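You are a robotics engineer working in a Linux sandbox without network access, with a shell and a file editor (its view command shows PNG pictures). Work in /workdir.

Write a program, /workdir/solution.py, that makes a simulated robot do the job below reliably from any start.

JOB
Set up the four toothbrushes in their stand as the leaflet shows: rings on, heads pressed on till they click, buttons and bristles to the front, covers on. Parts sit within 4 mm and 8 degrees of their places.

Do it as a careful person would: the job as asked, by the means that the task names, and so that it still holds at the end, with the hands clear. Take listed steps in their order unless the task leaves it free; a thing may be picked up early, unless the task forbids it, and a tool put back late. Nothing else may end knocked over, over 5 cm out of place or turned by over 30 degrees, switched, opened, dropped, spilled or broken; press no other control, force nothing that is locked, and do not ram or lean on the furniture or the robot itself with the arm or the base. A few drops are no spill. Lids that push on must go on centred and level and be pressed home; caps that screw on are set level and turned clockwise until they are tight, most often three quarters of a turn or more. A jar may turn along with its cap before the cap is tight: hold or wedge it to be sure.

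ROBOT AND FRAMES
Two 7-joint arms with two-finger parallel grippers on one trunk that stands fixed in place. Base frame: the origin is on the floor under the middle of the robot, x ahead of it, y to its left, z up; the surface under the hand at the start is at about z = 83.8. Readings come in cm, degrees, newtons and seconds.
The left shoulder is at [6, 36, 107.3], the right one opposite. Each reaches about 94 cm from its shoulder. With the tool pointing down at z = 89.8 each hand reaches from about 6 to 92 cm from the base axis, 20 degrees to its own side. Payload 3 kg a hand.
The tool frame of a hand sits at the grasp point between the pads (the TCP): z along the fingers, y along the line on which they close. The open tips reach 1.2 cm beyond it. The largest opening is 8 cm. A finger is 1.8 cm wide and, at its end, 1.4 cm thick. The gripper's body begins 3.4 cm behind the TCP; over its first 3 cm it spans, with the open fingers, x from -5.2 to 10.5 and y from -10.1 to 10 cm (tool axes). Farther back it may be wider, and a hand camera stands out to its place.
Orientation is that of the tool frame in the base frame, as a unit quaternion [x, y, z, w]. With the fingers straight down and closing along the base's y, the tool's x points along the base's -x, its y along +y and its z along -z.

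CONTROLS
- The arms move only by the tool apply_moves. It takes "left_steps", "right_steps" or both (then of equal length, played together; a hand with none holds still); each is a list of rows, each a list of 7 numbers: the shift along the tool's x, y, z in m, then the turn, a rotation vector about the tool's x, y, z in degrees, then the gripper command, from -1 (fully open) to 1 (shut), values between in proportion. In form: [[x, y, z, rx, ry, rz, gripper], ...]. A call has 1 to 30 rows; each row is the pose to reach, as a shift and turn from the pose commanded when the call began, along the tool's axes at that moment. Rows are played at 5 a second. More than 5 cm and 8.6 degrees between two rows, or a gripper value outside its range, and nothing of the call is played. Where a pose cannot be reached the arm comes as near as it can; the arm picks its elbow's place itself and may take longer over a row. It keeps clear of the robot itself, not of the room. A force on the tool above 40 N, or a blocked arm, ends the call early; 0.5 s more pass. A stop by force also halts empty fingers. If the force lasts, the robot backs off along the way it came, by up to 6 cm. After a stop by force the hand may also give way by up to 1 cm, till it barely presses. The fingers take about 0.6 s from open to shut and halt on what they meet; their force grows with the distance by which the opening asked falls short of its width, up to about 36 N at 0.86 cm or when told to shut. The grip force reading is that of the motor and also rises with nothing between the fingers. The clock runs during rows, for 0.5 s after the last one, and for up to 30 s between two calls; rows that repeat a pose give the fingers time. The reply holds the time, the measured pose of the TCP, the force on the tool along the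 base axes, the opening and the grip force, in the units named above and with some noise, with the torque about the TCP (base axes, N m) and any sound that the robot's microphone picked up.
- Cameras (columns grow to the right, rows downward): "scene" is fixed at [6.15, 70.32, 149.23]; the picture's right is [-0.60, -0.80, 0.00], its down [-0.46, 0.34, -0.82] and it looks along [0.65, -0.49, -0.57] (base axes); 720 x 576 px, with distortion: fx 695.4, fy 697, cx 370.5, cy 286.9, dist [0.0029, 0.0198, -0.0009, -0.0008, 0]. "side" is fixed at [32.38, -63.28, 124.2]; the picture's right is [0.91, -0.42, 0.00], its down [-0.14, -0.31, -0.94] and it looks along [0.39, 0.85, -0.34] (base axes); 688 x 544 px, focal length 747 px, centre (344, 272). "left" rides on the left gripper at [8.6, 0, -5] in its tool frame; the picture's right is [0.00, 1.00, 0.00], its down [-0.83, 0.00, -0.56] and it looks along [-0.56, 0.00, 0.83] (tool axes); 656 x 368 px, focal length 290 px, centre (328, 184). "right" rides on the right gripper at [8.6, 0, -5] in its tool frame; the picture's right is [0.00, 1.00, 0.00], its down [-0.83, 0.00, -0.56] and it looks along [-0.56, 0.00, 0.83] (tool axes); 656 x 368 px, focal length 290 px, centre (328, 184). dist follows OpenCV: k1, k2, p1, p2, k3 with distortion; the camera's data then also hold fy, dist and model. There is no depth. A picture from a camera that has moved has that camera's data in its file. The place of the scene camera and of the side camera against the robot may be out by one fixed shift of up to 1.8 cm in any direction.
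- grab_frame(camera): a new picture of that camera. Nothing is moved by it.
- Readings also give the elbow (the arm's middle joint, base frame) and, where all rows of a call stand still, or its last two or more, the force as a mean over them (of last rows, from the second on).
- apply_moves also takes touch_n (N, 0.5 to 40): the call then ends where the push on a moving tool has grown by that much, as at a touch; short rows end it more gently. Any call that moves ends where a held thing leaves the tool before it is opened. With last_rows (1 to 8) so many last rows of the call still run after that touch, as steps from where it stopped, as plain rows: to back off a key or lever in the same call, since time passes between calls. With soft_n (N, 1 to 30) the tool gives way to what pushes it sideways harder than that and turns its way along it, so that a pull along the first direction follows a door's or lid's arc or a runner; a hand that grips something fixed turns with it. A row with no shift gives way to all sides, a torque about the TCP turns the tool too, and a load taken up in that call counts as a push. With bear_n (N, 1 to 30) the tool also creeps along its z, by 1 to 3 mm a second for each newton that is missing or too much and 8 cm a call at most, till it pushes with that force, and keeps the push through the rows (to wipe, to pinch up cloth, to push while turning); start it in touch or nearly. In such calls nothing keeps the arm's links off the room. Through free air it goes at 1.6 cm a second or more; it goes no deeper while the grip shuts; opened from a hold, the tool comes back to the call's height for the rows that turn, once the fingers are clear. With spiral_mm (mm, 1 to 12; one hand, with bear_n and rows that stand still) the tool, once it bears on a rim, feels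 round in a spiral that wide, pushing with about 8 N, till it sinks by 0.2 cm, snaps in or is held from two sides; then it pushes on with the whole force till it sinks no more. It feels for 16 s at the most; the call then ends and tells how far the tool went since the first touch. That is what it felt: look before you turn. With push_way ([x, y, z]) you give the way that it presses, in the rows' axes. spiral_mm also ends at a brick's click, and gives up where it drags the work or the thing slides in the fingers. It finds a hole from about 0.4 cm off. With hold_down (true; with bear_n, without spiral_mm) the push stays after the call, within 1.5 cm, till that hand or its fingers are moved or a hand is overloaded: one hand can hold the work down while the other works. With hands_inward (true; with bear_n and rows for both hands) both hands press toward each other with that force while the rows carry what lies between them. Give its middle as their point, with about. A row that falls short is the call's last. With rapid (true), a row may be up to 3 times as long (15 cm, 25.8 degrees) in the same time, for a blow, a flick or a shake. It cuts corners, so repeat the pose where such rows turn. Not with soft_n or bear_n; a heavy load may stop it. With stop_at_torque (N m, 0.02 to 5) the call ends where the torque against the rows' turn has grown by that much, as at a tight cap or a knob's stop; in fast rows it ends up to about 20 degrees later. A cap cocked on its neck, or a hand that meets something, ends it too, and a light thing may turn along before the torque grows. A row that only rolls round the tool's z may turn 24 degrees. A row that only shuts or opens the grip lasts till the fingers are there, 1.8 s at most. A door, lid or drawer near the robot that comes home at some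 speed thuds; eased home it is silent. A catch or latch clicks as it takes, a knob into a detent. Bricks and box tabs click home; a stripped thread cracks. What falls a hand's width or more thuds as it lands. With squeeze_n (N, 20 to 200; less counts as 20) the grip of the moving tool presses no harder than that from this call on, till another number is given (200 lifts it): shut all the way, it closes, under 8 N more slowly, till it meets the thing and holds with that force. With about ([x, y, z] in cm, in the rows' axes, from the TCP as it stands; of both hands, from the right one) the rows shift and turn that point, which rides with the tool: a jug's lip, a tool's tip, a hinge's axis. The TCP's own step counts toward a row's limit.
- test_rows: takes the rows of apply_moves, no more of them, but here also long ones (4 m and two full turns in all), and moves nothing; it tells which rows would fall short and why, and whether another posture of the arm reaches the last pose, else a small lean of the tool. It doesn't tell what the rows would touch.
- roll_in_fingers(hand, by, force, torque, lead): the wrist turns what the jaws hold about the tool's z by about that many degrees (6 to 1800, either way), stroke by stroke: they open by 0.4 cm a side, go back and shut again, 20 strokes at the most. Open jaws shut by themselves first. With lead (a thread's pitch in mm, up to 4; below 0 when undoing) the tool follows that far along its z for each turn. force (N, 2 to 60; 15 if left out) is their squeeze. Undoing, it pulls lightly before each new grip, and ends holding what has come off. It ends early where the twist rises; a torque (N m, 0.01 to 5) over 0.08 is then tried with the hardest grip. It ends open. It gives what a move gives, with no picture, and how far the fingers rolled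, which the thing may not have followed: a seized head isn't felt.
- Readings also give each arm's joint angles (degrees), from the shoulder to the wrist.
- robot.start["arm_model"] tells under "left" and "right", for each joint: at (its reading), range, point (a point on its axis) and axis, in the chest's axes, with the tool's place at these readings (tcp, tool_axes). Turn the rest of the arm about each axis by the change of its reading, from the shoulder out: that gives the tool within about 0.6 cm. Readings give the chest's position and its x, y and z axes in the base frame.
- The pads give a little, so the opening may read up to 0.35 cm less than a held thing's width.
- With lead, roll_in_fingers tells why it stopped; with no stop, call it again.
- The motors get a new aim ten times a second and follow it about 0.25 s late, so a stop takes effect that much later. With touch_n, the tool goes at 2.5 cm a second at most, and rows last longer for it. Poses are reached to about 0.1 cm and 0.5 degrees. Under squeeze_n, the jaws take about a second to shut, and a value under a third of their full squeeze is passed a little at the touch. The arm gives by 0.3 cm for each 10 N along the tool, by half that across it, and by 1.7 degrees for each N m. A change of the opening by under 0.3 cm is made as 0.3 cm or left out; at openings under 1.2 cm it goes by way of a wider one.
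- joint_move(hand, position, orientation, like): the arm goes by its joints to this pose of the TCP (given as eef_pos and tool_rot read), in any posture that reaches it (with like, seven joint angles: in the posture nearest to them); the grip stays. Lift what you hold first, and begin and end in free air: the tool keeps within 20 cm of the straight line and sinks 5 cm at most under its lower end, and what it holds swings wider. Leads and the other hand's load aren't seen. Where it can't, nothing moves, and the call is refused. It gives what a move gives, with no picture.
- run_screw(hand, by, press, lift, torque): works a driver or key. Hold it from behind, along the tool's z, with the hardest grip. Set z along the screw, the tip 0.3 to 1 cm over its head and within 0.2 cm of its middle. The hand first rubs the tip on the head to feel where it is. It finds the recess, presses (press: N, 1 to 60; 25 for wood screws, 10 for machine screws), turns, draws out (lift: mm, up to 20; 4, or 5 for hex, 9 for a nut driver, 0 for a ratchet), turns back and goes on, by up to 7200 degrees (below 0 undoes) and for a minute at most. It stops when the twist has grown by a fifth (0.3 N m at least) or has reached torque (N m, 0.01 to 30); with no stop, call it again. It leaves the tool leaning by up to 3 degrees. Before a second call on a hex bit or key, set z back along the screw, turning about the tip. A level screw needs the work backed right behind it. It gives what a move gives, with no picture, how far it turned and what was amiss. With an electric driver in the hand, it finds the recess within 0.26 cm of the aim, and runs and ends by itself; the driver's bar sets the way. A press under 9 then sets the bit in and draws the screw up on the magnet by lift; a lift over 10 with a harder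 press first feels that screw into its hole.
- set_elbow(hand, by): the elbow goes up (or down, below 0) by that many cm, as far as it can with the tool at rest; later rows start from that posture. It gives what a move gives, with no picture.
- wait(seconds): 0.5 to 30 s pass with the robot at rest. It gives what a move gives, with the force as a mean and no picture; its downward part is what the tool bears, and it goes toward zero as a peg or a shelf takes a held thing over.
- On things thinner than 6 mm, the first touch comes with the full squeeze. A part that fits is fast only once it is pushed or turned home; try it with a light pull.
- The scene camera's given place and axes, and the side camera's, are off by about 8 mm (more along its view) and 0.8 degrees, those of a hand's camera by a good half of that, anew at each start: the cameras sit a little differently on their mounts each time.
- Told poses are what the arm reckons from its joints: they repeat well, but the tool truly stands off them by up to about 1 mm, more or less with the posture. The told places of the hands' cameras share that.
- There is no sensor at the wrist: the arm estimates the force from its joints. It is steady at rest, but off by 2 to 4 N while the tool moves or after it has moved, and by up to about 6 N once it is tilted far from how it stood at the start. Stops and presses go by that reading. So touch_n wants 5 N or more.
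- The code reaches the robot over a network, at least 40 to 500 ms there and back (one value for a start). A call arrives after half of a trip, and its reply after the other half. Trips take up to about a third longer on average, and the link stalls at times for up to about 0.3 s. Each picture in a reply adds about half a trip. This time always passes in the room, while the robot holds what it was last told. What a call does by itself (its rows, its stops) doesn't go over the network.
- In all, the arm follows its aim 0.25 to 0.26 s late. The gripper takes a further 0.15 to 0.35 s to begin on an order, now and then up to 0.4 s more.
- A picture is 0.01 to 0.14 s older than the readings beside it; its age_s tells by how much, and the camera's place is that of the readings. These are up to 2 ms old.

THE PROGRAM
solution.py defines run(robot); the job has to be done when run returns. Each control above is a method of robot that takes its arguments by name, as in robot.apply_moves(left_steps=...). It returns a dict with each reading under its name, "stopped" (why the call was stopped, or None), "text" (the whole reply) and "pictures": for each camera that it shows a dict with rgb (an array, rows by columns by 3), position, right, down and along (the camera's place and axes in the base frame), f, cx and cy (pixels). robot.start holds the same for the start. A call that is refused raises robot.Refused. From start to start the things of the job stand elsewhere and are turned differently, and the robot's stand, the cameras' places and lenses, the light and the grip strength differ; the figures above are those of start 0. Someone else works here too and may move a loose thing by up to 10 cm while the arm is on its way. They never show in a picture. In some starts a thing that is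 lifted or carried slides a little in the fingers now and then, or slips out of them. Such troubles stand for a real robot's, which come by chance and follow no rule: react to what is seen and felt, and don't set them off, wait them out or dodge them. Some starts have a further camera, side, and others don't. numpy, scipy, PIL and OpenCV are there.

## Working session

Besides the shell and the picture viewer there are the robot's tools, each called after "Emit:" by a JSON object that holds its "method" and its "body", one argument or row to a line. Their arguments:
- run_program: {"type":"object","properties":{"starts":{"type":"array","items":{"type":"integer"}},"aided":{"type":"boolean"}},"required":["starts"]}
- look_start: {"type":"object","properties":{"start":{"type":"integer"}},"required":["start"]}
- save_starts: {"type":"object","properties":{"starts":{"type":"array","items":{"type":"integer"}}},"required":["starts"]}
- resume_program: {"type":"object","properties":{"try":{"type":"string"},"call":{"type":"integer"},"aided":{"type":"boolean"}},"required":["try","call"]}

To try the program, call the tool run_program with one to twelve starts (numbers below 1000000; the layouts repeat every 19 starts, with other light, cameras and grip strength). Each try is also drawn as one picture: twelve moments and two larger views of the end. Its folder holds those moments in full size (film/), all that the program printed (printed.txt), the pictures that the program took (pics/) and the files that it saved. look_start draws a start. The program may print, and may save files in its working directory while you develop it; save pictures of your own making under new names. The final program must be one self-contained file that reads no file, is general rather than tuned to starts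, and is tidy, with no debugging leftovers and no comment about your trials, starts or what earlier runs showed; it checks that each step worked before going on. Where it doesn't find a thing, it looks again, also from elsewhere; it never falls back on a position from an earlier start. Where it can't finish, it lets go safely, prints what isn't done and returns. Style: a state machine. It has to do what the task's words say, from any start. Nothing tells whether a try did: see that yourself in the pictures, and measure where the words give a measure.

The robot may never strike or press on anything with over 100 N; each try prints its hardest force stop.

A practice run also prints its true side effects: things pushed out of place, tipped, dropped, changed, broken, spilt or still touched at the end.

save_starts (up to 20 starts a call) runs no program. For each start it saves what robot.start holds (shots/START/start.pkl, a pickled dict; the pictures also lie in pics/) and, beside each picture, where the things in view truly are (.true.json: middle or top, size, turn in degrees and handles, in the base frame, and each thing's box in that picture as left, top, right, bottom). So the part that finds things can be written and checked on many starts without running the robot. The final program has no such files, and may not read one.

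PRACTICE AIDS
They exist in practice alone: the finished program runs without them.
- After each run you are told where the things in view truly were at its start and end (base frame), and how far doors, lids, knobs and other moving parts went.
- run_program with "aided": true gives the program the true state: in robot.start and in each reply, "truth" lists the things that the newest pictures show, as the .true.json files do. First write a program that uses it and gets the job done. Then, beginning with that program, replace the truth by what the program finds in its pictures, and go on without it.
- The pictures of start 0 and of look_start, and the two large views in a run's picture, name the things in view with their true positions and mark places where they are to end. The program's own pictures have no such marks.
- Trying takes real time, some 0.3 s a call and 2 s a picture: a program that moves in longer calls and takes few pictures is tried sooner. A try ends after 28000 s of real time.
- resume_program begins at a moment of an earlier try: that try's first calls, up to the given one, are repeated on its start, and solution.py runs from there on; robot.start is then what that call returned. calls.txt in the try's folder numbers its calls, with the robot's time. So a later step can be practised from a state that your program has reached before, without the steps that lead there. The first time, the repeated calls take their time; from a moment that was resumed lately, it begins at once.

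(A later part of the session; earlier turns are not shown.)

```bash
cd /workdir && cat src/45_stock.py src/50_job.py
```

```text
# --------------------------------------------------------------------------- keeping track

LEAST_SUPPORT = 0.3
HEAD_PERCH = 1.1  # how far above its seat a head rests on its shaft until it is pressed


def find_stand_again(room, views):
    """Looks for the stand, which may have been moved with what is in it. Returns whether it shows."""
    guesses, riders = [], []
    if room.stand:
        guesses.append(room.stand.frame)
        riders = [(part.shape, inverse(room.stand.frame) @ part.frame) for part in room.parts if part.slot is not None]
    feet = [(HOLE_PLACES[part.slot], frame) for part in room.parts if part.kind == "handle" and part.slot is not None
            for frame in find_standing("handle", part.colour, 1, views, room.ground, [])]
    for (y, frame), (other_y, other) in itertools.combinations_with_replacement(feet, 2):
        yaw = yaw_of(frame) if y == other_y else bearing((other - frame)[:3, 3] / (other_y - y)) - 90
        guesses.append(upright([*frame[:2, 3], room.ground.height], yaw) @ pose((0, -y, 0)))
    frame = find_stand(views, room.ground.height, guesses, lambda guess: [(shape, guess @ on) for shape, on in riders])
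    if frame is None:
        return False
    if room.stand:
        room.shift_thing(room.stand, frame)
    else:
        room.stand = Thing("stand", "white", upright([*frame[:2, 3], room.ground.height], yaw_of(frame)))
        for kind, names, table in zip(KINDS, (HANDLE_COLOURS, RING_COLOURS), read_labels(frame, views)):
            order = linear_sum_assignment(-table - 0.3 * np.eye(len(SLOTS)))[1]
            room.colours[kind] = tuple(names[index] for index in order)
    return True


def lacking(room):
    """How many parts of each kind and colour are not accounted for."""
    wanted = collections.Counter((kind, colour) for kind in KINDS for colour in room.colours[kind])
    return wanted - collections.Counter((part.kind, part.colour) for part in room.parts)


def note_seated(room, views):
    """Notes parts that have dropped onto their own seats. A handle or a head counts as loose there."""
    for kind, slot in room.open_steps():
        if room.base(kind, slot):
            part = Thing(kind, room.colours[kind][slot], None, None if kind in ("handle", "head") else slot)
            seat = raised(room.seat(kind, slot), HEAD_PERCH * (kind == "head"))
            guesses = [spun(seat, yaw) for yaw in (LOOKS[kind][2] if part.slot is None else (0,))]
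            found = locate(part.shape, guesses, views, room.bodies(), resting(part.shape, 0.15, 10, lift=0.25))
            if found.score > LOOKS[kind][3]:
                part.frame = found.frame
                room.parts.append(part)


def take_stock(room, views):
    """Finds the stand and the loose parts afresh. Returns the names of what doesn't show."""
    room.ground.map_out(views)
    known, at_first = room.loose("cover"), room.stand is None
    room.parts = [part for part in room.parts if part.slot is not None]
    missing = [] if find_stand_again(room, views) else ["stand"]
    note_seated(room, views)
    for (kind, colour), count in lacking(room).items():
        frames = find_standing(kind, colour, count, views, room.ground, room.bodies(), room.stand and room.stand.frame)
        room.parts += [Thing(kind, colour, frame) for frame in frames]
    for (kind, colour), count in lacking(room).items():
        if kind in ("handle", "head"):
            frames = find_lying(kind, colour, count, views, room.ground, room.bodies())
            room.parts += [Thing(kind, colour, frame) for frame in frames]
    for cover in [] if at_first else room.loose("cover"):
        same = next((old for old in known if norm((old.place - cover.place)[:2]) < 0.8), None)
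        cover.in_doubt = same is None or same.in_doubt
        if same and fallen(same.frame) and not same.in_doubt:
            cover.frame = same.frame
    room.note_posts()
    return missing + [str(Thing(kind, colour, None)) for kind, colour in lacking(room).elements()]


def borne_out(found, thing):
    """Whether a fit shows the thing with its own colour. A head that has fallen may hide its bristles."""
    own = found.support - 0.2 if fallen(found.frame) else found.support_of(thing.shape.pieces[0].colour)
    return min(found.support, own) > LEAST_SUPPORT


def button_shows(frame, view, plainly=False):
    """Whether a handle at this pose turns its button to the camera."""
    sight = apply(inverse(frame), view.eye) - BUTTON
    return sight[0] > (0.37 if plainly else 0.24) * norm(sight)


def yaw_doubt(thing, frame, view, usual):
    """A standing handle's turn shows only from the side that has the button, a ring's not at all."""
    aside = thing.kind == "handle" and not fallen(frame) and not button_shows(frame, view)
    return 0.2 if thing.kind == "ring" or aside else usual


def sight_loose(room, part, view):
    """The pose of a loose part from close by; None if it isn't there."""
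    give = (0.15, 1.5) if fallen(part.frame) else ()
    others, doubt_at = room.neighbours(part), resting(part.shape, 0.5, yaw_doubt(part, part.frame, view, 8), *give)
    found = fit(part.shape, part.frame, [view], doubt_at(part.frame), others, reach=0.5)
    if found.support < (0.55 if part.kind == "handle" else 0.7):
        yaws = (0,) if fallen(part.frame) or part.kind == "handle" else LOOKS[part.kind][2]
        again = locate(part.shape, turned_round(part.shape, part.frame, yaws), [view], others, doubt_at)
        found = max(found, again, key=lambda each: each.support)
    return found.frame if borne_out(found, part) else None


def hollowness(frame, view, others):
    """Above 0 where the mouth of a cover at this pose looks open: what faces up in it is lighter than its walls."""
    across = np.linspace(-1.05, 1.05, 22)
    points, eye, up = box(across, across, (0,)), apply(inverse(frame), view.eye), frame[2, :3].round()
    rays, spots = points - eye, apply(frame, points)
    light, seen = view.look_up(view.rgb[..., 2] + 0.01, spots)
    seen &= (norm(points) < 1.3) & (first_hits(view, view.project(spots)[0], others)[2] > norm(rays))
    wall_met = ((np.copysign(COVER_INSIDE, rays) - points) / rays).argmin(1)
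    lit = np.where((np.abs(points) > COVER_INSIDE).any(1), up[2] < 0, up[wall_met] != 0)
    if eye[2] > -0.2 * norm(eye) or min((seen & lit).sum(), (seen & ~lit).sum()) < 16:
        return 0.0
    return math.log(np.median(light[seen & lit]) / np.median(light[seen & ~lit])) - 0.06


def sight_cover(room, cover, views):
    """The pose of a cover that may lie on any face. Its outline gives its axis, its shading the open end."""
    shape, others, middle, fits = cover.shape, room.neighbours(cover), pose(cover.shape.middle), []
    floor = apply(cover.frame, shape.corners)[:, 2].min()
    flip = middle @ pose(rotation=turn((180, 0, 0))) @ inverse(middle)
    for tip, end in itertools.product(((0, 0, 0), (90, 0, 0), (0, 90, 0)), (np.eye(4), flip)):
        guess = cover.frame @ middle @ pose(rotation=turn(tip)) @ inverse(middle) @ end
        guess = raised(guess, floor - apply(guess, shape.corners)[:, 2].min())
        fits.append(fit(shape, guess, views, resting(shape, 0.3, 8, 0.1, 1)(guess), others))
    frame = max(fits, key=lambda found: (found.borne_out - 0.6).sum()).frame
    return max((frame, frame @ flip), key=lambda each: sum(hollowness(each, view, others) for view in views))


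def sight_fitted(room, thing, view, loose=1.0):
    """The fit of the stand or of a part in it, which is within about `loose` times the usual doubt."""
    if thing.kind == "stand":
        doubt = resting(thing.shape, 0.3 * loose, 2 * loose, lift=0.08, lean=0.1)
    else:
        yaw = yaw_doubt(thing, thing.frame, view, 5 * loose)
        doubt = resting(thing.shape, 0.25 * loose, yaw, lift=0.08 * loose, lean=0.5 * loose)
    return fit(thing.shape, thing.frame, [view], doubt(thing.frame), room.neighbours(thing), reach=0.45 * loose)


def in_place(room, part, view):
    """Whether a fitted part shows at its seat. A cover speaks for the head that it hides."""
    shown = part.kind == "head" and room.fitted("cover", part.slot) or part
    return borne_out(sight_fitted(room, shown, view, loose=1.4), shown)


def seek_button(room, handle, view):
    """The pose of a fitted handle with its button where it shows best, or else just out of sight."""
    choices, doubt_at = [(0.45, spun(handle.frame, 110 - room.askew(handle)))], resting(handle.shape, 0.15, 8)
    for angle in range(0, 360, 15):
        guess = spun(handle.frame, angle)
        if button_shows(guess, view):
            found = fit(handle.shape, guess, [view], doubt_at(guess), room.neighbours(handle), reach=0.45)
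            choices.append((found.support_of("button") + 0.15 * (angle == 0), found.frame))
    return max(choices, key=lambda choice: choice[0])[1]


def sight_held(room, arm, view, slid=False):
    """The fit of the part in a hand. If it has `slid`, it may hang far lower and askew."""
    view = View(view.picture, view.camera, view.tool, view.gap)
    shape, frame = arm.held_body()
    about = tool_pose(view.tool[:3, 3], bearing(view.tool[:3, 1]) - 90)
    flat_sided = arm.load.kind in ("head", "cover") and not slid
    doubt = Doubt(about, (0.06, 0.06, 0.07), (0.8, 1.0, 0.2 if flat_sided else yaw_doubt(arm.load, frame, view, 3)))
    found = fit(shape, frame, [view], doubt, room.bodies(), reach=0.3)
    if slid or found.support < 0.5:
        spare = shape.corners[:, 2].max() - inverse(arm.in_hand)[2, 3] + FINGER_TIP
        guesses = [frame @ pose((0, 0, -drop)) for drop in np.arange(0, spare, 0.5)]
        loosely = Doubt(about, (0.3, 0.06, 0.3), (2.0, 3.0, 4 * doubt.sizes[5]))
        rough = locate(shape, guesses, [view], room.bodies(), lambda guess: loosely)
        again = fit(shape, rough.frame, [view], doubt, room.bodies(), reach=0.3)
        if again.support > found.support + 0.12:
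            return again
    return found


# --------------------------------------------------------------------------- the job

SAFE_HEIGHT = 25.0
PARKING = (61.0, 52.0, 27.0)
# For each round of looking and each hand: x, y, azimuth and pitch of its viewpoints.
VIEWPOINTS = (
    {"left": ((63, 62, -20, 0), (64, 52, 10, 0), (66, 42, -45, 0), (67, 30, 0, -25), (66, 18, 45, 0), (66, 8, 0, 15)),
     "right": ((63, -40, 20, 0), (64, -30, -10, 0), (66, -20, 45, 0), (66, -14, 0, -22), (66, -4, -45, 0),
               (66, 2, 0, 15))},
    {"left": ((68, 66, 0, 12), (70, 52, 30, 5), (60, 40, 0, -15), (72, 32, -30, 8), (72, 20, 25, 8),
              (62, 10, -20, -10)),
     "right": ((68, -44, 0, 12), (70, -32, -30, 5), (60, -22, 0, -15), (72, -14, 30, 8), (68, -2, -25, 10),
               (60, 2, 20, -10))},
)
MOST_SETBACKS = 30
MOST_TRIES = 6
MOST_TWISTS = 25
MOST_ASKEW = 4.0


class Job:
    """The state machine. Each state is a method that returns the next state, or None at the end.

    One part:    choose > approach > grasp > carry > align > insert (> press) > let_go > verify (> twist) > choose
    A handle:    if its button didn't show from there, choose > face (> verify > twist) > choose
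    A relay:     choose > approach > grasp > carry > align > put_down > let_go > choose
    Looking:     choose > survey, examine or inspect > choose; the job ends only after an inspection
    A Setback:   any state > recover > choose, or with a part in the hand > regain > carry or leave_load
    """

    def __init__(self, robot):
        readings = dict(robot.start)
        self.robot = robot
        self.arms = [Arm(robot, side, readings) for side in ("left", "right")]
        self.room = Room()
        self.move = None
        self.way_out = None
        self.surveyed = False
        self.inspected = True
        self.setbacks = 0
        self.tries = collections.Counter()
        self.failed_ways = []
        self.unclicked = []

    def run(self):
        state = self.choose
        while state and self.setbacks <= MOST_SETBACKS + MOST_TRIES:
            try:
                state = state()
            except (Setback, self.robot.Refused) as setback:
                print(f"Setback: {setback}.")
                self.setbacks += 1
                self.surveyed = self.inspected = False
                if self.move:
                    self.tries[self.move.step] += 1
                    self.failed_ways.append(self.move.way)
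                state = self.recover
        self.finish()

    # ---- getting about

    def travel(self, arm, goal):
        path = Route(self.room, arm, goal).find()
        if path is None:
            raise Setback(f"there is no clear way for the {arm.side} hand")
        arm.follow(path)

    def park(self, arm):
        """Takes a hand out of the way; by its joints, from over everything, if there is no other way."""
        goal = tool_pose([PARKING[0], PARKING[1] * arm.sign, self.room.ground.height + PARKING[2]], 0, -12)
        if arm.twisted() or Route(self.room, arm, goal).find() is None:
            (x, y, z), top = arm.tool[:3, 3], Obstacles(self.room).top
            self.lift_clear(arm, least=top + 2 - z)
            arm.follow([pose((min(x, PARKING[0] + 5), y, max(z, top + 7)), arm.tool[:3, :3])])
            arm.untwist(shifted(goal, (-5, (y - goal[1, 3]) / 2, 4)))
        if apart(arm.tool, goal)[0] > 2:
            self.travel(arm, goal)
        if arm.twisted():
            arm.untwist(goal)

    def make_way_for(self, arm):
        for other in self.arms:
            if other is not arm or arm.twisted():
                self.park(other)

    def withdraw(self):
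        """Lifts the working hand from between things, if that is where it is."""
        way_out, self.way_out = self.way_out, None
        if way_out is not None:
            self.move.arm.follow([way_out])

    def lift_clear(self, arm, least):
        """Lifts a hand straight up, by `least` and then till it has room, as far as the arm reaches."""
        obstacles, goal = Obstacles(self.room), arm.tool
        for rise in np.arange(0.4, max(least, 0) + 6, 0.4):
            done = rise > least and obstacles.in_passing(arm, goal) > CLEARANCE
            if done or Posture(arm.shoulder, raised(arm.tool, rise)).stretch > LONGEST_STRETCH:
                break
            goal = raised(arm.tool, rise)
        arm.follow([goal])

    def look_from(self, arm, tools):
        """Views from those of the poses that the hand can get to."""
        self.make_way_for(arm)
        arm.aim_opening(8)
        for tool in tools:
            path = Route(self.room, arm, tool).find()
            if path:
                arm.follow(path)
                yield arm.look()

    def front_views(self):
        """Views of the whole stand from before it, each from another side."""
        stand, choices = self.room.stand.frame, []
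        for arm, aside, distance in itertools.product(self.arms, (0, -25, 25, -50, 50), (8, 12)):
            azimuth = yaw_of(stand) + 180 + aside
            tool = tool_pose(stand[:3, 3] + UP * (SAFE_HEIGHT + 1) - distance * heading(azimuth), azimuth, 22)
< truncated lines 295-341 >
... in its place."""
        room = self.room
        unseen = [part for part in room.parts if part.slot is not None]
        for view in itertools.islice(self.front_views(), 3 if unseen else 0):
            found = sight_fitted(room, room.stand, view, loose=2)
            if found.support < LEAST_SUPPORT:
                raise Setback("the stand is no longer where it was")
            room.shift_thing(room.stand, found.frame)
            unseen = [part for part in unseen if not in_place(room, part, view)]
            if not unseen:
                break
        if unseen:
            unseen = [part for part in unseen if part.kind != "head" or not room.fitted("cover", part.slot)]
            room.take_off(unseen)
            raise Setback(f"not in place: {', '.join(map(str, unseen))}")
        self.inspected = True
        return self.choose

    def examine(self):
        """Finds out which way up the covers lie that have strayed."""
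        for cover in self.room.loose("cover"):
            if cover.in_doubt:
                cover.in_doubt, views = False, []
                for corner in yaw_of(cover.frame) + np.arange(45, 360, 90):
                    views += self.close_view(cover.place, [corner], (10, -5, -20), (5, 9, 14, 20))
                cover.frame = sight_cover(self.room, cover, views)
        return self.choose

    def face(self):
        """Looks from the front at a fitted handle whose turn is in doubt, and goes to turn it if need be."""
        room = self.room
        handle = next(part for part in room.parts if part.kind == "handle" and part.in_doubt)
        self.tries["button", handle.slot] += 1
        handle.in_doubt = self.tries["button", handle.slot] < MOST_TRIES - 1
        azimuths = yaw_of(room.stand.frame) + np.array([180, 160, 200, 140, 220])
        for view in self.close_view(apply(handle.frame, UP * SHOULDER), azimuths, (15, 30), (6, 9, 13, 18)):
            room.shift_thing(handle, sight_fitted(room, handle, view).frame)
            room.shift_thing(handle, seek_button(room, handle, view))
        if abs(room.askew(handle)) > MOST_ASKEW:
            self.move = move = Planner(room, self.arms, self.failed_ways).turning(handle)
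            if move:
                self.make_way_for(move.arm)
                move.arm.in_hand = inverse(move.grasp)
                move.arm.aim_opening(move.opening)
                self.travel(move.arm, move.at_target(move.grip.hover))
                return self.verify
        handle.in_doubt = False
        return self.choose

    def choose(self):
        begun, self.move = self.move and self.move.relay and self.move.step, None
        if self.setbacks > MOST_SETBACKS:
            return None
        if not self.surveyed:
            return self.survey
        if any(part.in_doubt for part in self.room.parts if part.kind == "handle"):
            return self.face
        hopeless = {slot for (_, slot), count in self.tries.items() if count >= MOST_TRIES}
        steps = [(kind, slot) for kind, slot in self.room.open_steps() if slot not in hopeless]
        if not steps:
            return None if self.inspected else self.inspect
        kind = steps[0][0]
        if any(part.in_doubt for part in self.room.loose(kind)):
            return self.examine
        slots = [begun[1]] if begun in steps else [slot for each, slot in steps if each == kind]
        self.move = Planner(self.room, self.arms, self.failed_ways).next_move(kind, slots)
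        if self.move is None:
            self.tries.update({(kind, slot): MOST_TRIES / 2 for slot in slots})
            raise Setback(f"no {kind} that is still needed was found within reach")
        return self.approach

    # ---- states: taking a part to its place

    def approach(self):
        """Brings the hand over the part and looks at it from close by."""
        move, arm, part = self.move, self.move.arm, self.move.part
        self.make_way_for(arm)
        arm.aim_opening(move.opening)
        for _ in range(3):
            self.travel(arm, move.at_part(move.grip.hover))
            frame = sight_loose(self.room, part, arm.look())
            if frame is None:
                raise Setback(f"the {part} is no longer where it was")
            part.frame = frame
            if np.all(np.less(apart(arm.tool, move.at_part(move.grip.hover)), (0.8, 10))):
                return self.grasp
        raise Setback(f"the {part} doesn't show clearly")

    def grasp(self):
        move, arm, part = self.move, self.move.arm, self.move.part
        goal = move.at_part(0)
        arm.follow([move.at_part(move.grip.hover)])
        self.way_out = arm.tool
        if not arm.lower_to(goal, 6, 0.3):
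            raise Setback(f"the fingers met something on their way down to the {part}")
        in_hand = inverse(raised(goal, arm.tool[2, 3] - goal[2, 3])) @ goal @ move.in_hand(part.frame)
        arm.shut()
        widest = move.opening - 0.5 if fallen(part.frame) else move.grip.width + 0.25
        if not move.grip.width - 0.25 < arm.gap < widest:
            raise Setback(f"the fingers didn't close on the {part} as they should")
        self.room.parts.remove(part)
        arm.load, arm.in_hand, self.way_out = part, in_hand, None
        arm.follow([raised(arm.tool, 1.0 if fallen(part.frame) else move.grip.lift)])
        return self.carry

    def carry(self):
        self.travel(self.move.arm, self.move.before_target())
        return self.align

    def align(self):
        """Looks at the held part and its seat together, and brings the one over the other."""
        move, arm, room = self.move, self.move.arm, self.room
        for _ in range(4):
            view = arm.look()
            held = sight_held(room, arm, view)
            if held.support > LEAST_SUPPORT:
                arm.in_hand = inverse(view.tool) @ held.frame
            elif not fallen(move.part.frame):
                raise Setback(f"the {move.part} doesn't show in the fingers")
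            if not move.relay:
                view.load = arm.held_body()
                self.sight_seat(view)
            if np.all(np.less(apart(view.tool @ arm.in_hand, move.before_target() @ arm.in_hand), (0.5, 5))):
                arm.follow([move.over_target()])
                self.way_out = move.at_target(move.grip.hover)
                return self.put_down if move.relay else self.insert
            arm.follow([move.before_target()])
        raise Setback(f"the {move.part} can't be brought over its place")

    def sight_seat(self, view):
        move, room = self.move, self.room
        base, seat = room.base(*move.step), room.seat(*move.step)
        found = sight_fitted(room, base, view)
        if found.support < 0.5:
            found = max(found, sight_fitted(room, base, view, loose=3), key=lambda each: each.support)
        if found.support < LEAST_SUPPORT:
            raise Setback(f"the {base} is no longer where it was")
        seen = levelled(found.frame @ inverse(base.frame) @ seat, move.grip.entry)
        room.shift_thing(base, found.frame)
        turned = wrap(yaw_of(room.seat(*move.step)) - yaw_of(move.target), 360 / len(move.grip.spins))
        move.target = upright(seen[:3, 3], yaw_of(move.target) + turned * (move.part.kind != "ring"))

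    def put_down(self):
        if not self.move.arm.lower_to(self.move.at_target(-0.5), 5, 1.0):
            raise Setback(f"the {self.move.part} met something above the counter")
        return self.let_go

    def insert(self):
        """Lowers the held part into or onto its seat."""
        move, arm, grip = self.move, self.move.arm, self.move.grip
        seen, line_of_sight = move.target, heading(bearing(arm.tool[:3, 1]) - 90)
        for beside in (0.0, -0.25, 0.25):  # along its line of sight the camera judges least well
            if beside and move.part.kind == "handle":
                arm.feel_round()
                move.target = shifted(move.target, (arm.tool - move.at_target(0))[:3, 3] * [1, 1, 0])
            elif beside:
                move.target, height = shifted(seen, beside * line_of_sight), (arm.tool - move.at_target(0))[2, 3]
                arm.follow([raised(arm.tool, 0.5), move.at_target(height + 0.5)])
            if arm.lower_to(move.at_target(-grip.beyond), 6, grip.beyond + grip.slack):
                if move.part.kind == "handle" and (move.at_target(0) - arm.tool)[2, 3] > 0.45:
                    raise Setback(f"the {move.part} didn't meet the floor of its hole")
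                return self.press if move.part.kind == "head" else self.let_go
        raise Setback(f"the {move.part} didn't go down to its seat")

    def press(self):
        """Presses a head on till it clicks."""
        move = self.move
        if not any("snap" in move.arm.press_towards(move.at_target(-1.8), force) for force in (30, 36, 39)):
            self.unclicked.append(move.part)
        return self.let_go

    def let_go(self):
        move, arm, part = self.move, self.move.arm, self.move.part
        was_fallen, part.frame = fallen(part.frame), move.target.copy()
        troubled = was_fallen or self.tries[move.step] > 0
        part.in_doubt = part.kind == "cover" and troubled if move.relay else part.kind == "handle"
        if not move.relay:
            part.frame[2, 3], part.slot = self.room.seat(*move.step)[2, 3], move.slot
        self.room.parts.append(part)
        self.inspected = self.inspected and move.relay
        self.surveyed = self.surveyed and not was_fallen
        if part.kind == "head" and move.relay and not was_fallen:  # its bristles may rest on a pad and go with it
            arm.open_to(move.grip.width + 0.6)
            arm.follow([raised(arm.tool, min(0, (part.frame @ move.grasp - arm.tool)[2, 3]) - 0.2)])
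        arm.open_to(move.grip.opening if was_fallen else move.grip.release)
        self.withdraw()
        return self.choose if move.relay else self.verify

    def verify(self):
        """Looks whether the part is in its place and faces the front."""
        move, part, room = self.move, self.move.part, self.room
        view = move.arm.look()
        found = sight_fitted(room, part, view)
        if not borne_out(found, part):
            raise Setback(f"the {part} doesn't show in its place")
        room.shift_thing(part, found.frame)
        judged = part.kind == "handle" and button_shows(room.seat(*move.step), view, plainly=True)
        if judged:
            room.shift_thing(part, seek_button(room, part, view))
        askew = part.kind in ("handle", "head") and abs(room.askew(part)) > MOST_ASKEW
        if askew and abs(room.askew_brush(move.slot)) > 1.5 and move.twists < MOST_TWISTS:
            return self.twist
        part.in_doubt = part.in_doubt and not judged
        return self.choose

    def twist(self):
        """Turns a brush in its hole towards the front, as far as the hand can in one stroke."""
        move, arm, room = self.move, self.move.arm, self.room
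        handle, obstacles = room.fitted("handle", move.slot), Obstacles(room, move.part)
        move.twists += 1
        move.target[:2, 3] = move.part.frame[:2, 3]
        for share, before in itertools.product((1.0, 0.6, 0.3), (0.5, 0.0, 1.0)):
            stroke = share * np.clip(-room.askew_brush(move.slot), -30, 30)
            lead = -before * stroke if move.part is handle else wrap(yaw_of(move.part.frame) - yaw_of(move.target))
            first, last = move.at_target(0, lead), move.at_target(0, lead + stroke)
            tools = [raised(tool, rise) for tool in (first, last) for rise in (0, move.grip.hover)]
            if all(Posture(arm.shoulder, tool).possible and obstacles.from_arm(arm, tool, move.grip.release) > 0.1
                   for tool in tools):
                break
        else:
            self.failed_ways.append(move.way)
            return self.choose
        arm.follow([raised(first, move.grip.hover)])
        self.way_out = arm.tool
        if not arm.lower_to(first, 6, 0.3):
            raise Setback(f"the fingers met something on their way down to the {move.part}")
        arm.shut()
        arm.follow([last])
        room.shift_thing(handle, spun(handle.frame, stroke))
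        self.way_out = move.at_target(move.grip.hover)
        arm.open_to(move.grip.release)
        self.withdraw()
        return self.verify

    # ---- states: getting over a setback

    def recover(self):
        """Gets the hand free. Everything is looked at again once it is empty."""
        if self.move:
            arm = self.move.arm
            if arm.load:
                return self.regain
            arm.open_to(max(arm.span, self.move.grip.release))
            self.way_out = None
            self.lift_clear(arm, least=self.move.grip.hover / 2)
        return self.choose

    def regain(self):
        """Finds out how the part sits in the fingers now, and goes on with it or puts it down."""
        move, arm = self.move, self.move.arm
        found = sight_held(self.room, arm, arm.look(), slid=True)
        if found.support > LEAST_SUPPORT:
            arm.in_hand = inverse(arm.tool) @ found.frame
        elif self.tries[move.step] > 1:
            return self.leave_load
        self.way_out = None
        self.lift_clear(arm, least=0)
        to_seat = not move.relay and self.tries[move.step] % 3 != 0 and self.setbacks <= MOST_SETBACKS
        onward = Planner(self.room, self.arms, self.failed_ways).onward(move, to_seat)
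        if onward is None or self.tries[move.step] > MOST_TRIES + 1:
            return self.leave_load
        self.move = onward
        return self.carry

    def leave_load(self):
        """Lowers the held part onto whatever is under it and lets go of it there."""
        arm = self.move.arm
        shape, frame = arm.held_body()
        height = apply(frame, shape.corners)[:, 2].min() - self.room.ground.height
        arm.feel_towards(raised(arm.tool, -height - 0.3), 5)
        arm.open_to(self.move.grip.opening)
        return self.recover

    def finish(self):
        steps = [functools.partial(self.park, arm) for arm in self.arms]
        if self.move:
            steps[:0] = [self.leave_load, self.recover] if self.move.arm.load else [self.recover]
        for step in steps:
            try:
                step()
            except (Setback, self.robot.Refused) as setback:
                print(f"While clearing away: {setback}.")
        faults = [f"Not done: the {kind} of brush {slot + 1} from the left {fault}."
                  for kind in KINDS for slot in SLOTS if (fault := self.fault_of(self.room.fitted(kind, slot)))]
        print("\n".join(faults) or "All four brushes are set up.")

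    def fault_of(self, part):
        if part is None:
            return "isn't fitted"
        if part in self.unclicked:
            return "didn't click"
        if part.kind in ("handle", "head") and abs(self.room.askew(part)) > 8:
            return "doesn't face the front"
        return None


def run(robot):
    Job(robot).run()
```

```bash
cd /workdir && export OMP_NUM_THREADS=1 && ls runs/055_start142/pics | grep png | tr '\n' ' ' | cut -c1-1800; cat src/25_finding.py | sed -n 1,200p
```

```text
000_left.png 000_right.png 000_scene.png 000_side.png 004_left.png 007_left.png 010_left.png 012_left.png 015_left.png 017_left.png 022_right.png 025_right.png 029_right.png 031_right.png 034_right.png 036_right.png 042_left.png 053_left.png 059_left.png 066_right.png 071_left.png 081_left.png 087_left.png 090_left.png 093_left.png 104_left.png 110_left.png 116_right.png 121_left.png 131_left.png 136_left.png 141_right.png 146_left.png 155_left.png 161_left.png 165_left.png 172_left.png 178_left.png 180_left.png 182_left.png 184_left.png 187_left.png 189_left.png 193_right.png 195_right.png 197_right.png 200_right.png 202_right.png 204_right.png 207_right.png 211_left.png 220_left.png 225_left.png 229_left.png 237_left.png 244_left.png 247_left.png 249_left.png 251_left.png 253_left.png 256_left.png 258_left.png 262_right.png 264_right.png 266_right.png 268_right.png 270_right.png 273_right.png 276_right.png 280_left.png 282_left.png 284_left.png 286_left.png 288_left.png 290_left.png 295_right.png 297_right.png 299_right.png 301_right.png 303_right.png 305_right.png 308_right.png 311_right.png 320_right.png 328_right.png 331_right.png 339_right.png 347_right.png 350_right.png 358_right.png 365_right.png 370_left.png 378_left.png 383_left.png 389_right.png 398_right.png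 403_right.png 406_right.png 415_right.png 420_right.png 422_right.png 


# --------------------------------------------------------------------------- finding things

def agreement(shape, frames, views):
    """0 to 1 for each of the poses: how well the views show the shape's colours there."""
    turns, places = frames[:, :3, :3].swapaxes(1, 2), frames[:, None, :3, 3]
    scores, weights = [], []
    for colour, (points, normals) in shape.samples.items():
        points, normals = points @ turns + places, normals @ turns
        matched, looked = np.full(len(frames), 1.0), np.full(len(frames), 3.0)
        for view in views:
            image = 1 - view.colour_map(shape.pieces[0].colour) if colour == "opening" else view.colour_map(colour)
            values, seen = view.look_up(image, points)
            sight = view.eye - points
            facing = seen * np.clip(3 * (normals * sight).sum(-1) / norm(sight), 0, 1)
            if colour == "blue":  # a cover is glossy; its sides mirror what is round them
                facing *= ramp(normals[..., 2], 0.3, 0.7)
            matched += (facing * values).sum(1)
            looked += facing.sum(1)
        scores.append(matched / looked)
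        weights.append(1.0 if colour in HUES or colour == "black" or fallen(frames[0]) else 0.3)
    return np.average(scores, axis=0, weights=weights)


def search(shape, guess, views, doubt):
    """The pose within the doubt round `guess` whose colours agree best, and that agreement."""
    chance = np.random.default_rng(0)
    states = np.zeros((1, 6))
    for share in (1.0, 0.5, 0.25, 0.12):
        states = np.vstack([states, chance.choice(states, 110) + share * doubt.sizes * chance.normal(size=(110, 6))])
        moves = np.tile(np.eye(4), (len(states), 1, 1))
        moves[:, :3, :3], moves[:, :3, 3] = turn(states[:, 3:]), states[:, :3]
        frames = doubt.about @ moves @ inverse(doubt.about) @ guess
        scores = agreement(shape, frames, views)
        best = np.argsort(0.002 * norm(states / doubt.sizes) ** 2 - scores)[:8]
        states = states[best]
    return frames[best[0]], scores[best[0]]


def views_of(point, views, most=4):
    """The nearest views that have the point in sight."""
    showing = [view for view in views if view.within(view.project(point)[0], 12) and view.project(point)[1] > 4]
    return sorted(showing, key=lambda view: norm(view.eye - point))[:most]


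def resting(shape, shift, yaw, lift=0.03, lean=0.3):
    """Gives the doubt about a pose of a thing that rests on something level."""
    return lambda frame: Doubt(pose(apply(frame, shape.core)), (shift, shift, lift), (lean, lean, yaw))


def lying(shape, shift, swing):
    """Gives the doubt about a pose of a long part that lies, and may have rolled."""
    return lambda frame: Doubt(frame @ pose((0, 0, shape.middle[2])), (shift,) * 3, (swing, swing, 3 * swing))


def locate(shape, guesses, views, others, doubt_at):
    """The best fit of a shape near one of the guesses; its `score` also weighs the colours.

    `doubt_at` gives the doubt about a guess.
    """
    views = views_of(apply(guesses[0], shape.core), views)
    guesses = [guesses[index] for index in np.argsort(-agreement(shape, np.array(guesses), views))[:12]]
    rough = sorted((search(shape, guess, views, doubt_at(guess)) for guess in guesses), key=lambda found: -found[1])
    best = Fit(guesses[0], np.zeros(0), np.zeros(0, str))
    for frame, agreed in rough:
        if agreed > max(0.4, rough[0][1] - 0.15):
            doubt = doubt_at(frame)
            narrowed = Doubt(doubt.about, np.minimum(doubt.sizes[:3], 0.3), np.minimum(doubt.sizes[3:], 10))
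            found = fit(shape, frame, views, narrowed, others)
            found.score = found.borne_out.sum() / max(found.count, 30) * agreement(shape, found.frame[None], views)[0]
            best = max(best, found, key=lambda found: found.score)
    return best


GRID_STEP = 0.25


def level_mean(views, images, z):
    """The mean over the views of what their images show at each cell of the level grid."""
    tops = [view.top_view(image, level_grid(GRID_STEP), z) for view, image in zip(views, images)]
    return sum(top * seen for top, seen in tops) / (sum(seen.astype(np.float32) for _, seen in tops) + 0.3)


def peaks(votes, count, least, spacing):
    """Places of the level grid with the most votes."""
    grid, votes, found = level_grid(GRID_STEP), votes.copy(), []
    while len(found) < count and votes.max() > least:
        found.append(grid[np.unravel_index(votes.argmax(), votes.shape)])
        votes[norm(grid - found[-1]) < spacing] = 0
    return found


def blurred(image, width):
    return cv2.GaussianBlur(image, (0, 0), width / GRID_STEP)


def displaced(image, by):
    return np.roll(image, np.round(by[:2] / GRID_STEP).astype(int), (0, 1))


def surroundings(image, radius):
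    """For each cell of the level grid, the values at twelve places round it, from the least up."""
    return np.sort([displaced(image, radius * heading(angle)) for angle in range(0, 360, 30)], axis=0)


def colour_votes(views, colour, heights, width):
    images = [view.colour_map(colour) for view in views]
    votes = np.prod([blurred(level_mean(views, images, z), width) for z in heights], axis=0) ** (1 / len(heights))
    return votes - blurred(votes, 3.0)


def round_kernel(width):
    return cv2.getStructuringElement(cv2.MORPH_ELLIPSE, (int(width / GRID_STEP) + 1,) * 2)


def distances(mask):
    """For each cell of the level grid, how far it is inside the mask."""
    return cv2.distanceTransform(mask.astype(np.uint8), cv2.DIST_L2, 5) * GRID_STEP


def cell_of(points):
    grid = level_grid(GRID_STEP)
    cells = np.round((np.asarray(points)[..., :2] - grid[0, 0]) / GRID_STEP).astype(int)
    return tuple(np.moveaxis(np.clip(cells, 0, np.array(grid.shape[:2]) - 1), -1, 0))


class Ground:
    """The counter: its height, the x of its front edge, the leaflet's plane, and maps of what lies on it."""

    def __init__(self):
        self.points = np.zeros((0, 3))
        self.height = STATED_COUNTER_HEIGHT
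        self.edge = WORK_AREA[0][0]
        self.backdrop = None
        self.off_tray = self.bare = np.zeros(level_grid(GRID_STEP).shape[:2])

    def add_points(self, points):
        self.points = np.vstack([self.points, points])
        self.height = float(np.median(self.points[:, 2]))
        self.edge = np.percentile(self.points[:, 0], 1.5) - 0.5

    def map_out(self, views):
        def shown(colour, z):
            share = blurred(level_mean(views, [view.colour_map(colour) for view in views], z), 0.4)
            return (share > 0.45) & (level_grid(GRID_STEP)[..., 0] > self.edge)

        trays, patches = np.zeros(self.bare.shape, np.uint8), shown("tray", self.height + TRAY_HEIGHT)
        patches = cv2.morphologyEx(patches.astype(np.uint8), cv2.MORPH_OPEN, round_kernel(1))
        patches = cv2.morphologyEx(patches, cv2.MORPH_CLOSE, round_kernel(6))  # over what lies across a tray
        for contour in cv2.findContours(patches, cv2.RETR_EXTERNAL, cv2.CHAIN_APPROX_SIMPLE)[0]:
            if cv2.contourArea(contour) * GRID_STEP ** 2 > 40:
                cv2.fillConvexPoly(trays, np.round(cv2.boxPoints(cv2.minAreaRect(contour))).astype(int), 1)
        self.off_tray = distances(trays == 0)
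        self.bare = distances(shown("counter", self.height) & (trays == 0))

    def level(self, points, margin=0.0):
        """The height of the ground at points; that of a tray if one lies within the margin."""
        return self.height + TRAY_HEIGHT * (self.off_tray[cell_of(points)] <= margin)

    def under(self, points, margin):
        """How far the ground lies under the lowest of the points."""
        return (points[:, 2] - self.level(points, margin)).min()

    def from_walls(self, points):
        """Distances from the leaflet and what stands beside and behind it. Points without a z lie on the counter."""
        if self.backdrop is None:
            return np.full(points.shape[:-1], np.inf)
        (normal, offset), heights = self.backdrop, points[..., 2] if points.shape[-1] == 3 else self.height
        heights = np.where(heights < self.height + 12, np.minimum(heights, self.height + 6), heights)
        return points[..., :2] @ normal[:2] + heights * normal[2] + offset


def read_labels(frame, views):
    """For the stand at this pose: how much each label shows each handle's and each ring's colour."""
    patch = box((3.5,), (-1.6, -1.3, 1.3, 1.6), (1.2, 1.8, 2.4))
    dot = box((3.5,), (-0.3, 0, 0.3), (1.5, 1.8, 2.1))
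    shown = np.zeros((2, 4, 4))
    for view in views:
        if apply(inverse(frame), view.eye)[0] > 7:
            for row, (points, colours) in enumerate(((patch, HANDLE_COLOURS), (dot, RING_COLOURS))):
                for (slot, y), (index, colour) in itertools.product(enumerate(HOLE_PLACES), enumerate(colours)):
                    values, seen = view.look_up(view.colour_map(colour), apply(frame, points + [0, y, 0]))
                    shown[row, slot, index] = max(shown[row, slot, index], (values * seen).mean())
    return shown


def label_match(shown):
    return np.mean([table[linear_sum_assignment(-table)] for table in shown])


def find_stand(views, counter, guesses, others):
    """The stand's pose, by its row of holes or else from the guesses; None if it doesn't show."""
    light = level_mean(views, [np.minimum(view.rgb.mean(2), 0.8) for view in views], counter + STAND_HEIGHT)
    holes = np.clip(surroundings(blurred(light, 0.2), 2.1)[2] - blurred(light, 0.6), 0, 0.2)
    yaws = np.arange(0, 180, 2)
    rows = np.array([sum(displaced(holes, y * heading(yaw + 90)) for y in HOLE_PLACES) for yaw in yaws])
    for place in peaks(rows.max(0), 3, 0.1, 3.0):
        guesses = [*guesses, upright([*place, counter], yaws[rows.argmax(0)[cell_of(place)]])]
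    shape, best, best_score = shape_of("stand", "white"), None, 0.0
```

```bash
cd /workdir && sed -n 1,592p src/40_room.py | grep -n "" | sed -n 1,140p | cut -d: -f2- | head -150; grep -n "class \|def " src/40_room.py
```

```text
# --------------------------------------------------------------------------- the room

KINDS = ("handle", "ring", "head", "cover")
SLOTS = range(len(HOLE_PLACES))
ROW_DISTANCE = 9.0
# kind in a tray's back row: radius and height of what it stands on, and of the peg in front of it
POSTS = {"handle": ((1.8, 2.0), (0.75, 1.2)), "head": ((0.25, 2.2), (0.95, 0.5))}


class Thing:
    """The stand or a part. `slot` is the number of the hole at which a part has been fitted.

    A cover is `in_doubt` while it isn't known which of its faces is the open one, and a fitted
    handle till its button has been seen at the front.
    """

    def __init__(self, kind, colour, frame, slot=None):
        self.kind = kind
        self.colour = colour
        self.shape = shape_of(kind, colour)
        self.frame = frame
        self.slot = slot
        self.in_doubt = False

    def __str__(self):
        return f"{self.colour} {self.kind}" if self.kind in ("handle", "ring") else self.kind

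    @property
    def body(self):
        return self.shape, self.frame

    @property
    def place(self):
        return apply(self.frame, self.shape.core)


class Room:
    """What is known of the counter and the things on it. A part in a hand isn't among `parts`."""

    def __init__(self):
        self.ground = Ground()
        self.stand = None
        self.parts = []
        self.posts = []
        self.colours = {"handle": HANDLE_COLOURS, "ring": RING_COLOURS,
                        "head": ("bristle",) * 4, "cover": ("blue",) * 4}

    def things(self):
        return [self.stand, *self.parts] if self.stand else list(self.parts)

    def bodies(self, *without):
        return [thing.body for thing in self.things() if thing not in without]

    def neighbours(self, thing):
        """The bodies that may hide a part of a thing."""
        return [other.body for other in self.things()
                if other is not thing and norm((other.place - thing.place)[:2]) < 16]

    def fitted(self, kind, slot):
        return next((part for part in self.parts if part.kind == kind and part.slot == slot), None)

    def loose(self, kind):
        return [part for part in self.parts if part.kind == kind and part.slot is None]

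    def base(self, kind, slot):
        """The thing on which a part sits when it is fitted."""
        return self.stand if kind == "handle" else self.fitted("head" if kind == "cover" else "handle", slot)

    def seat(self, kind, slot):
        base = self.base(kind, slot).frame
        if kind == "handle":
            return base @ pose((0, HOLE_PLACES[slot], HOLE_FLOOR))
        if kind == "ring":
            return base @ pose((0, 0, SHOULDER))
        to_front = wrap(yaw_of(self.stand.frame) - yaw_of(base))
        return base @ upright((0, 0, COLLAR) if kind == "head" else COVER_SEAT, to_front / 2)

    def open_steps(self):
        """(kind, slot) of all that is still to be fitted, in the leaflet's order."""
        return [(kind, slot) for kind in KINDS for slot in SLOTS if not self.fitted(kind, slot)]

    def shift_thing(self, thing, seen):
        """Takes a thing, with what is fitted to it, over the place where it was seen."""
        frame = levelled(seen, thing.shape.corners[:, 2].max())
        frame[2, 3] = thing.frame[2, 3]
        change, thing.frame = frame @ inverse(thing.frame), frame
        for part in self.parts:
            if part.slot is not None and self.base(part.kind, part.slot) is thing:
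                self.shift_thing(part, change @ part.frame)

    def askew(self, part):
        return wrap(yaw_of(part.frame) - yaw_of(self.stand.frame))

    def askew_brush(self, slot):
        """How far a brush is turned from the front, taking its button and its bristles together."""
        return np.mean([self.askew(part) for kind in ("handle", "head") if (part := self.fitted(kind, slot))])

    def take_off(self, parts):
        """Forgets fitted parts, and what was fitted to them."""
        self.parts = [part for part in self.parts if part not in parts]
        orphans = [part for part in self.parts if part.slot is not None and not self.base(part.kind, part.slot)]
        if orphans:
            self.take_off(orphans)

    def note_posts(self):
        """The trays' sockets and pegs hardly show; they lie in rows with the parts."""
        for kind, (under, ahead) in POSTS.items():
            feet = [part.frame[:3, 3] for part in self.loose(kind)
                    if self.ground.level(part.place) > self.ground.height and not fallen(part.frame)]
            known = sum(norm(foot - frame[:3, 3]) < 0.8 for foot in feet for _, frame in self.posts)
            if len(feet) >= 3 and known < 2:
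                row = np.median([bearing(b - a) % 180 for a, b in itertools.combinations(feet, 2)])
                self.posts = [post for post in self.posts if post[0] not in (post_shape(*under), post_shape(*ahead))]
                self.posts += [(post_shape(*under), pose(foot)) for foot in feet]
                self.posts += [(post_shape(*ahead), pose(foot + ROW_DISTANCE * heading(row + 90))) for foot in feet]


class Obstacles:
    """All that a hand has to keep clear of, less the things `without` and the posts under them."""

    def __init__(self, room, *without):
        self.ground = room.ground
        posts = [(shape, frame) for shape, frame in room.posts
                 if all(norm((frame - thing.frame)[:3, 3]) > 0.8 for thing in without)]
        clouds = [apply(frame, shape.cloud) for shape, frame in room.bodies(*without) + posts]
        self.points = np.vstack(clouds + [np.zeros((0, 3))])
        self.top = self.points[:, 2].max(initial=room.ground.height)

    def from_arm(self, arm, tool, gap):
        """Least distance from an arm with its tool at a pose."""
        posture, hand, ground = Posture(arm.shoulder, tool), gripper_shape(round(gap, 1)), self.ground
        near, corners = self.points[norm(self.points - apply(tool, (0, 0, -5))) < 15], apply(tool, hand.corners)
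        return min(hand.distance(apply(inverse(tool), near)), posture.distance(self.points[::12]) - 1,
                   ground.from_walls(corners).min() - 1, ground.under(corners, 0.4) + 0.35,
                   ground.under(apply(tool, HAND_CORNERS), 2.5) - 0.4)

    def from_load(self, shape, frame):
        near = self.points[norm(self.points - apply(frame, shape.middle)) < 10]
12:class Thing:
19:    def __init__(self, kind, colour, frame, slot=None):
27:    def __str__(self):
31:    def body(self):
35:    def place(self):
39:class Room:
42:    def __init__(self):
50:    def things(self):
53:    def bodies(self, *without):
56:    def neighbours(self, thing):
61:    def fitted(self, kind, slot):
64:    def loose(self, kind):
67:    def base(self, kind, slot):
71:    def seat(self, kind, slot):
80:    def open_steps(self):
84:    def shift_thing(self, thing, seen):
93:    def askew(self, part):
96:    def askew_brush(self, slot):
100:    def take_off(self, parts):
107:    def note_posts(self):
120:class Obstacles:
123:    def __init__(self, room, *without):
131:    def from_arm(self, arm, tool, gap):
139:    def from_load(self, shape, frame):
145:    def in_passing(self, arm, tool):
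156:def stations(first, second):
162:def cheapest_way(costs, first, last):
177:class Route:
180:    def __init__(self, room, arm, goal):
190:    def on_way(self, share, whole_turns):
194:    def roll_needed(self, whole_turns):
198:    def find(self):
211:    def shortfall(self, tool, share=1.0):
216:    def passable(self, path, share):
221:    def high_ways(self):
232:    def lane(self):
248:    def low_way(self):
270:class Grip:
291:    def grasp(self, side, pitch):
297:    def cost(self, side, pitch):
326:def footing(kind, frame):
335:class Move:
351:    def grip(self):
355:    def step(self):
358:    def at_part(self, above):
361:    def in_hand(self, frame):
365:    def at_target(self, above, turned=0.0):
369:    def over_target(self):
372:    def before_target(self):
378:def strain(arm, tool, hover):
388:class Planner:
391:    def __init__(self, room, arms, failed):
397:    def options(self, grip, frame, arm, side, pitch):
406:    def ranked(arm, grip, tools):
411:    def first_clear(options, obstacles, arm, grip, gap):
421:    def direct(self, part, start, end, cramped=False):
452:    def turning(self, handle):
458:    def free_spots(self, part, near, count=16):
473:    def middle(self, point):
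478:    def by_relay(self, part, seat, cramped=False):
492:    def fallen_grasps(self, part, frame, waist, sides, pitches):
512:    def stand_up(self, part, frame, slants=(0,)):
533:    def shift(self, part):
558:    def next_move(self, kind, slots):
581:    def onward(self, move, to_seat):
```

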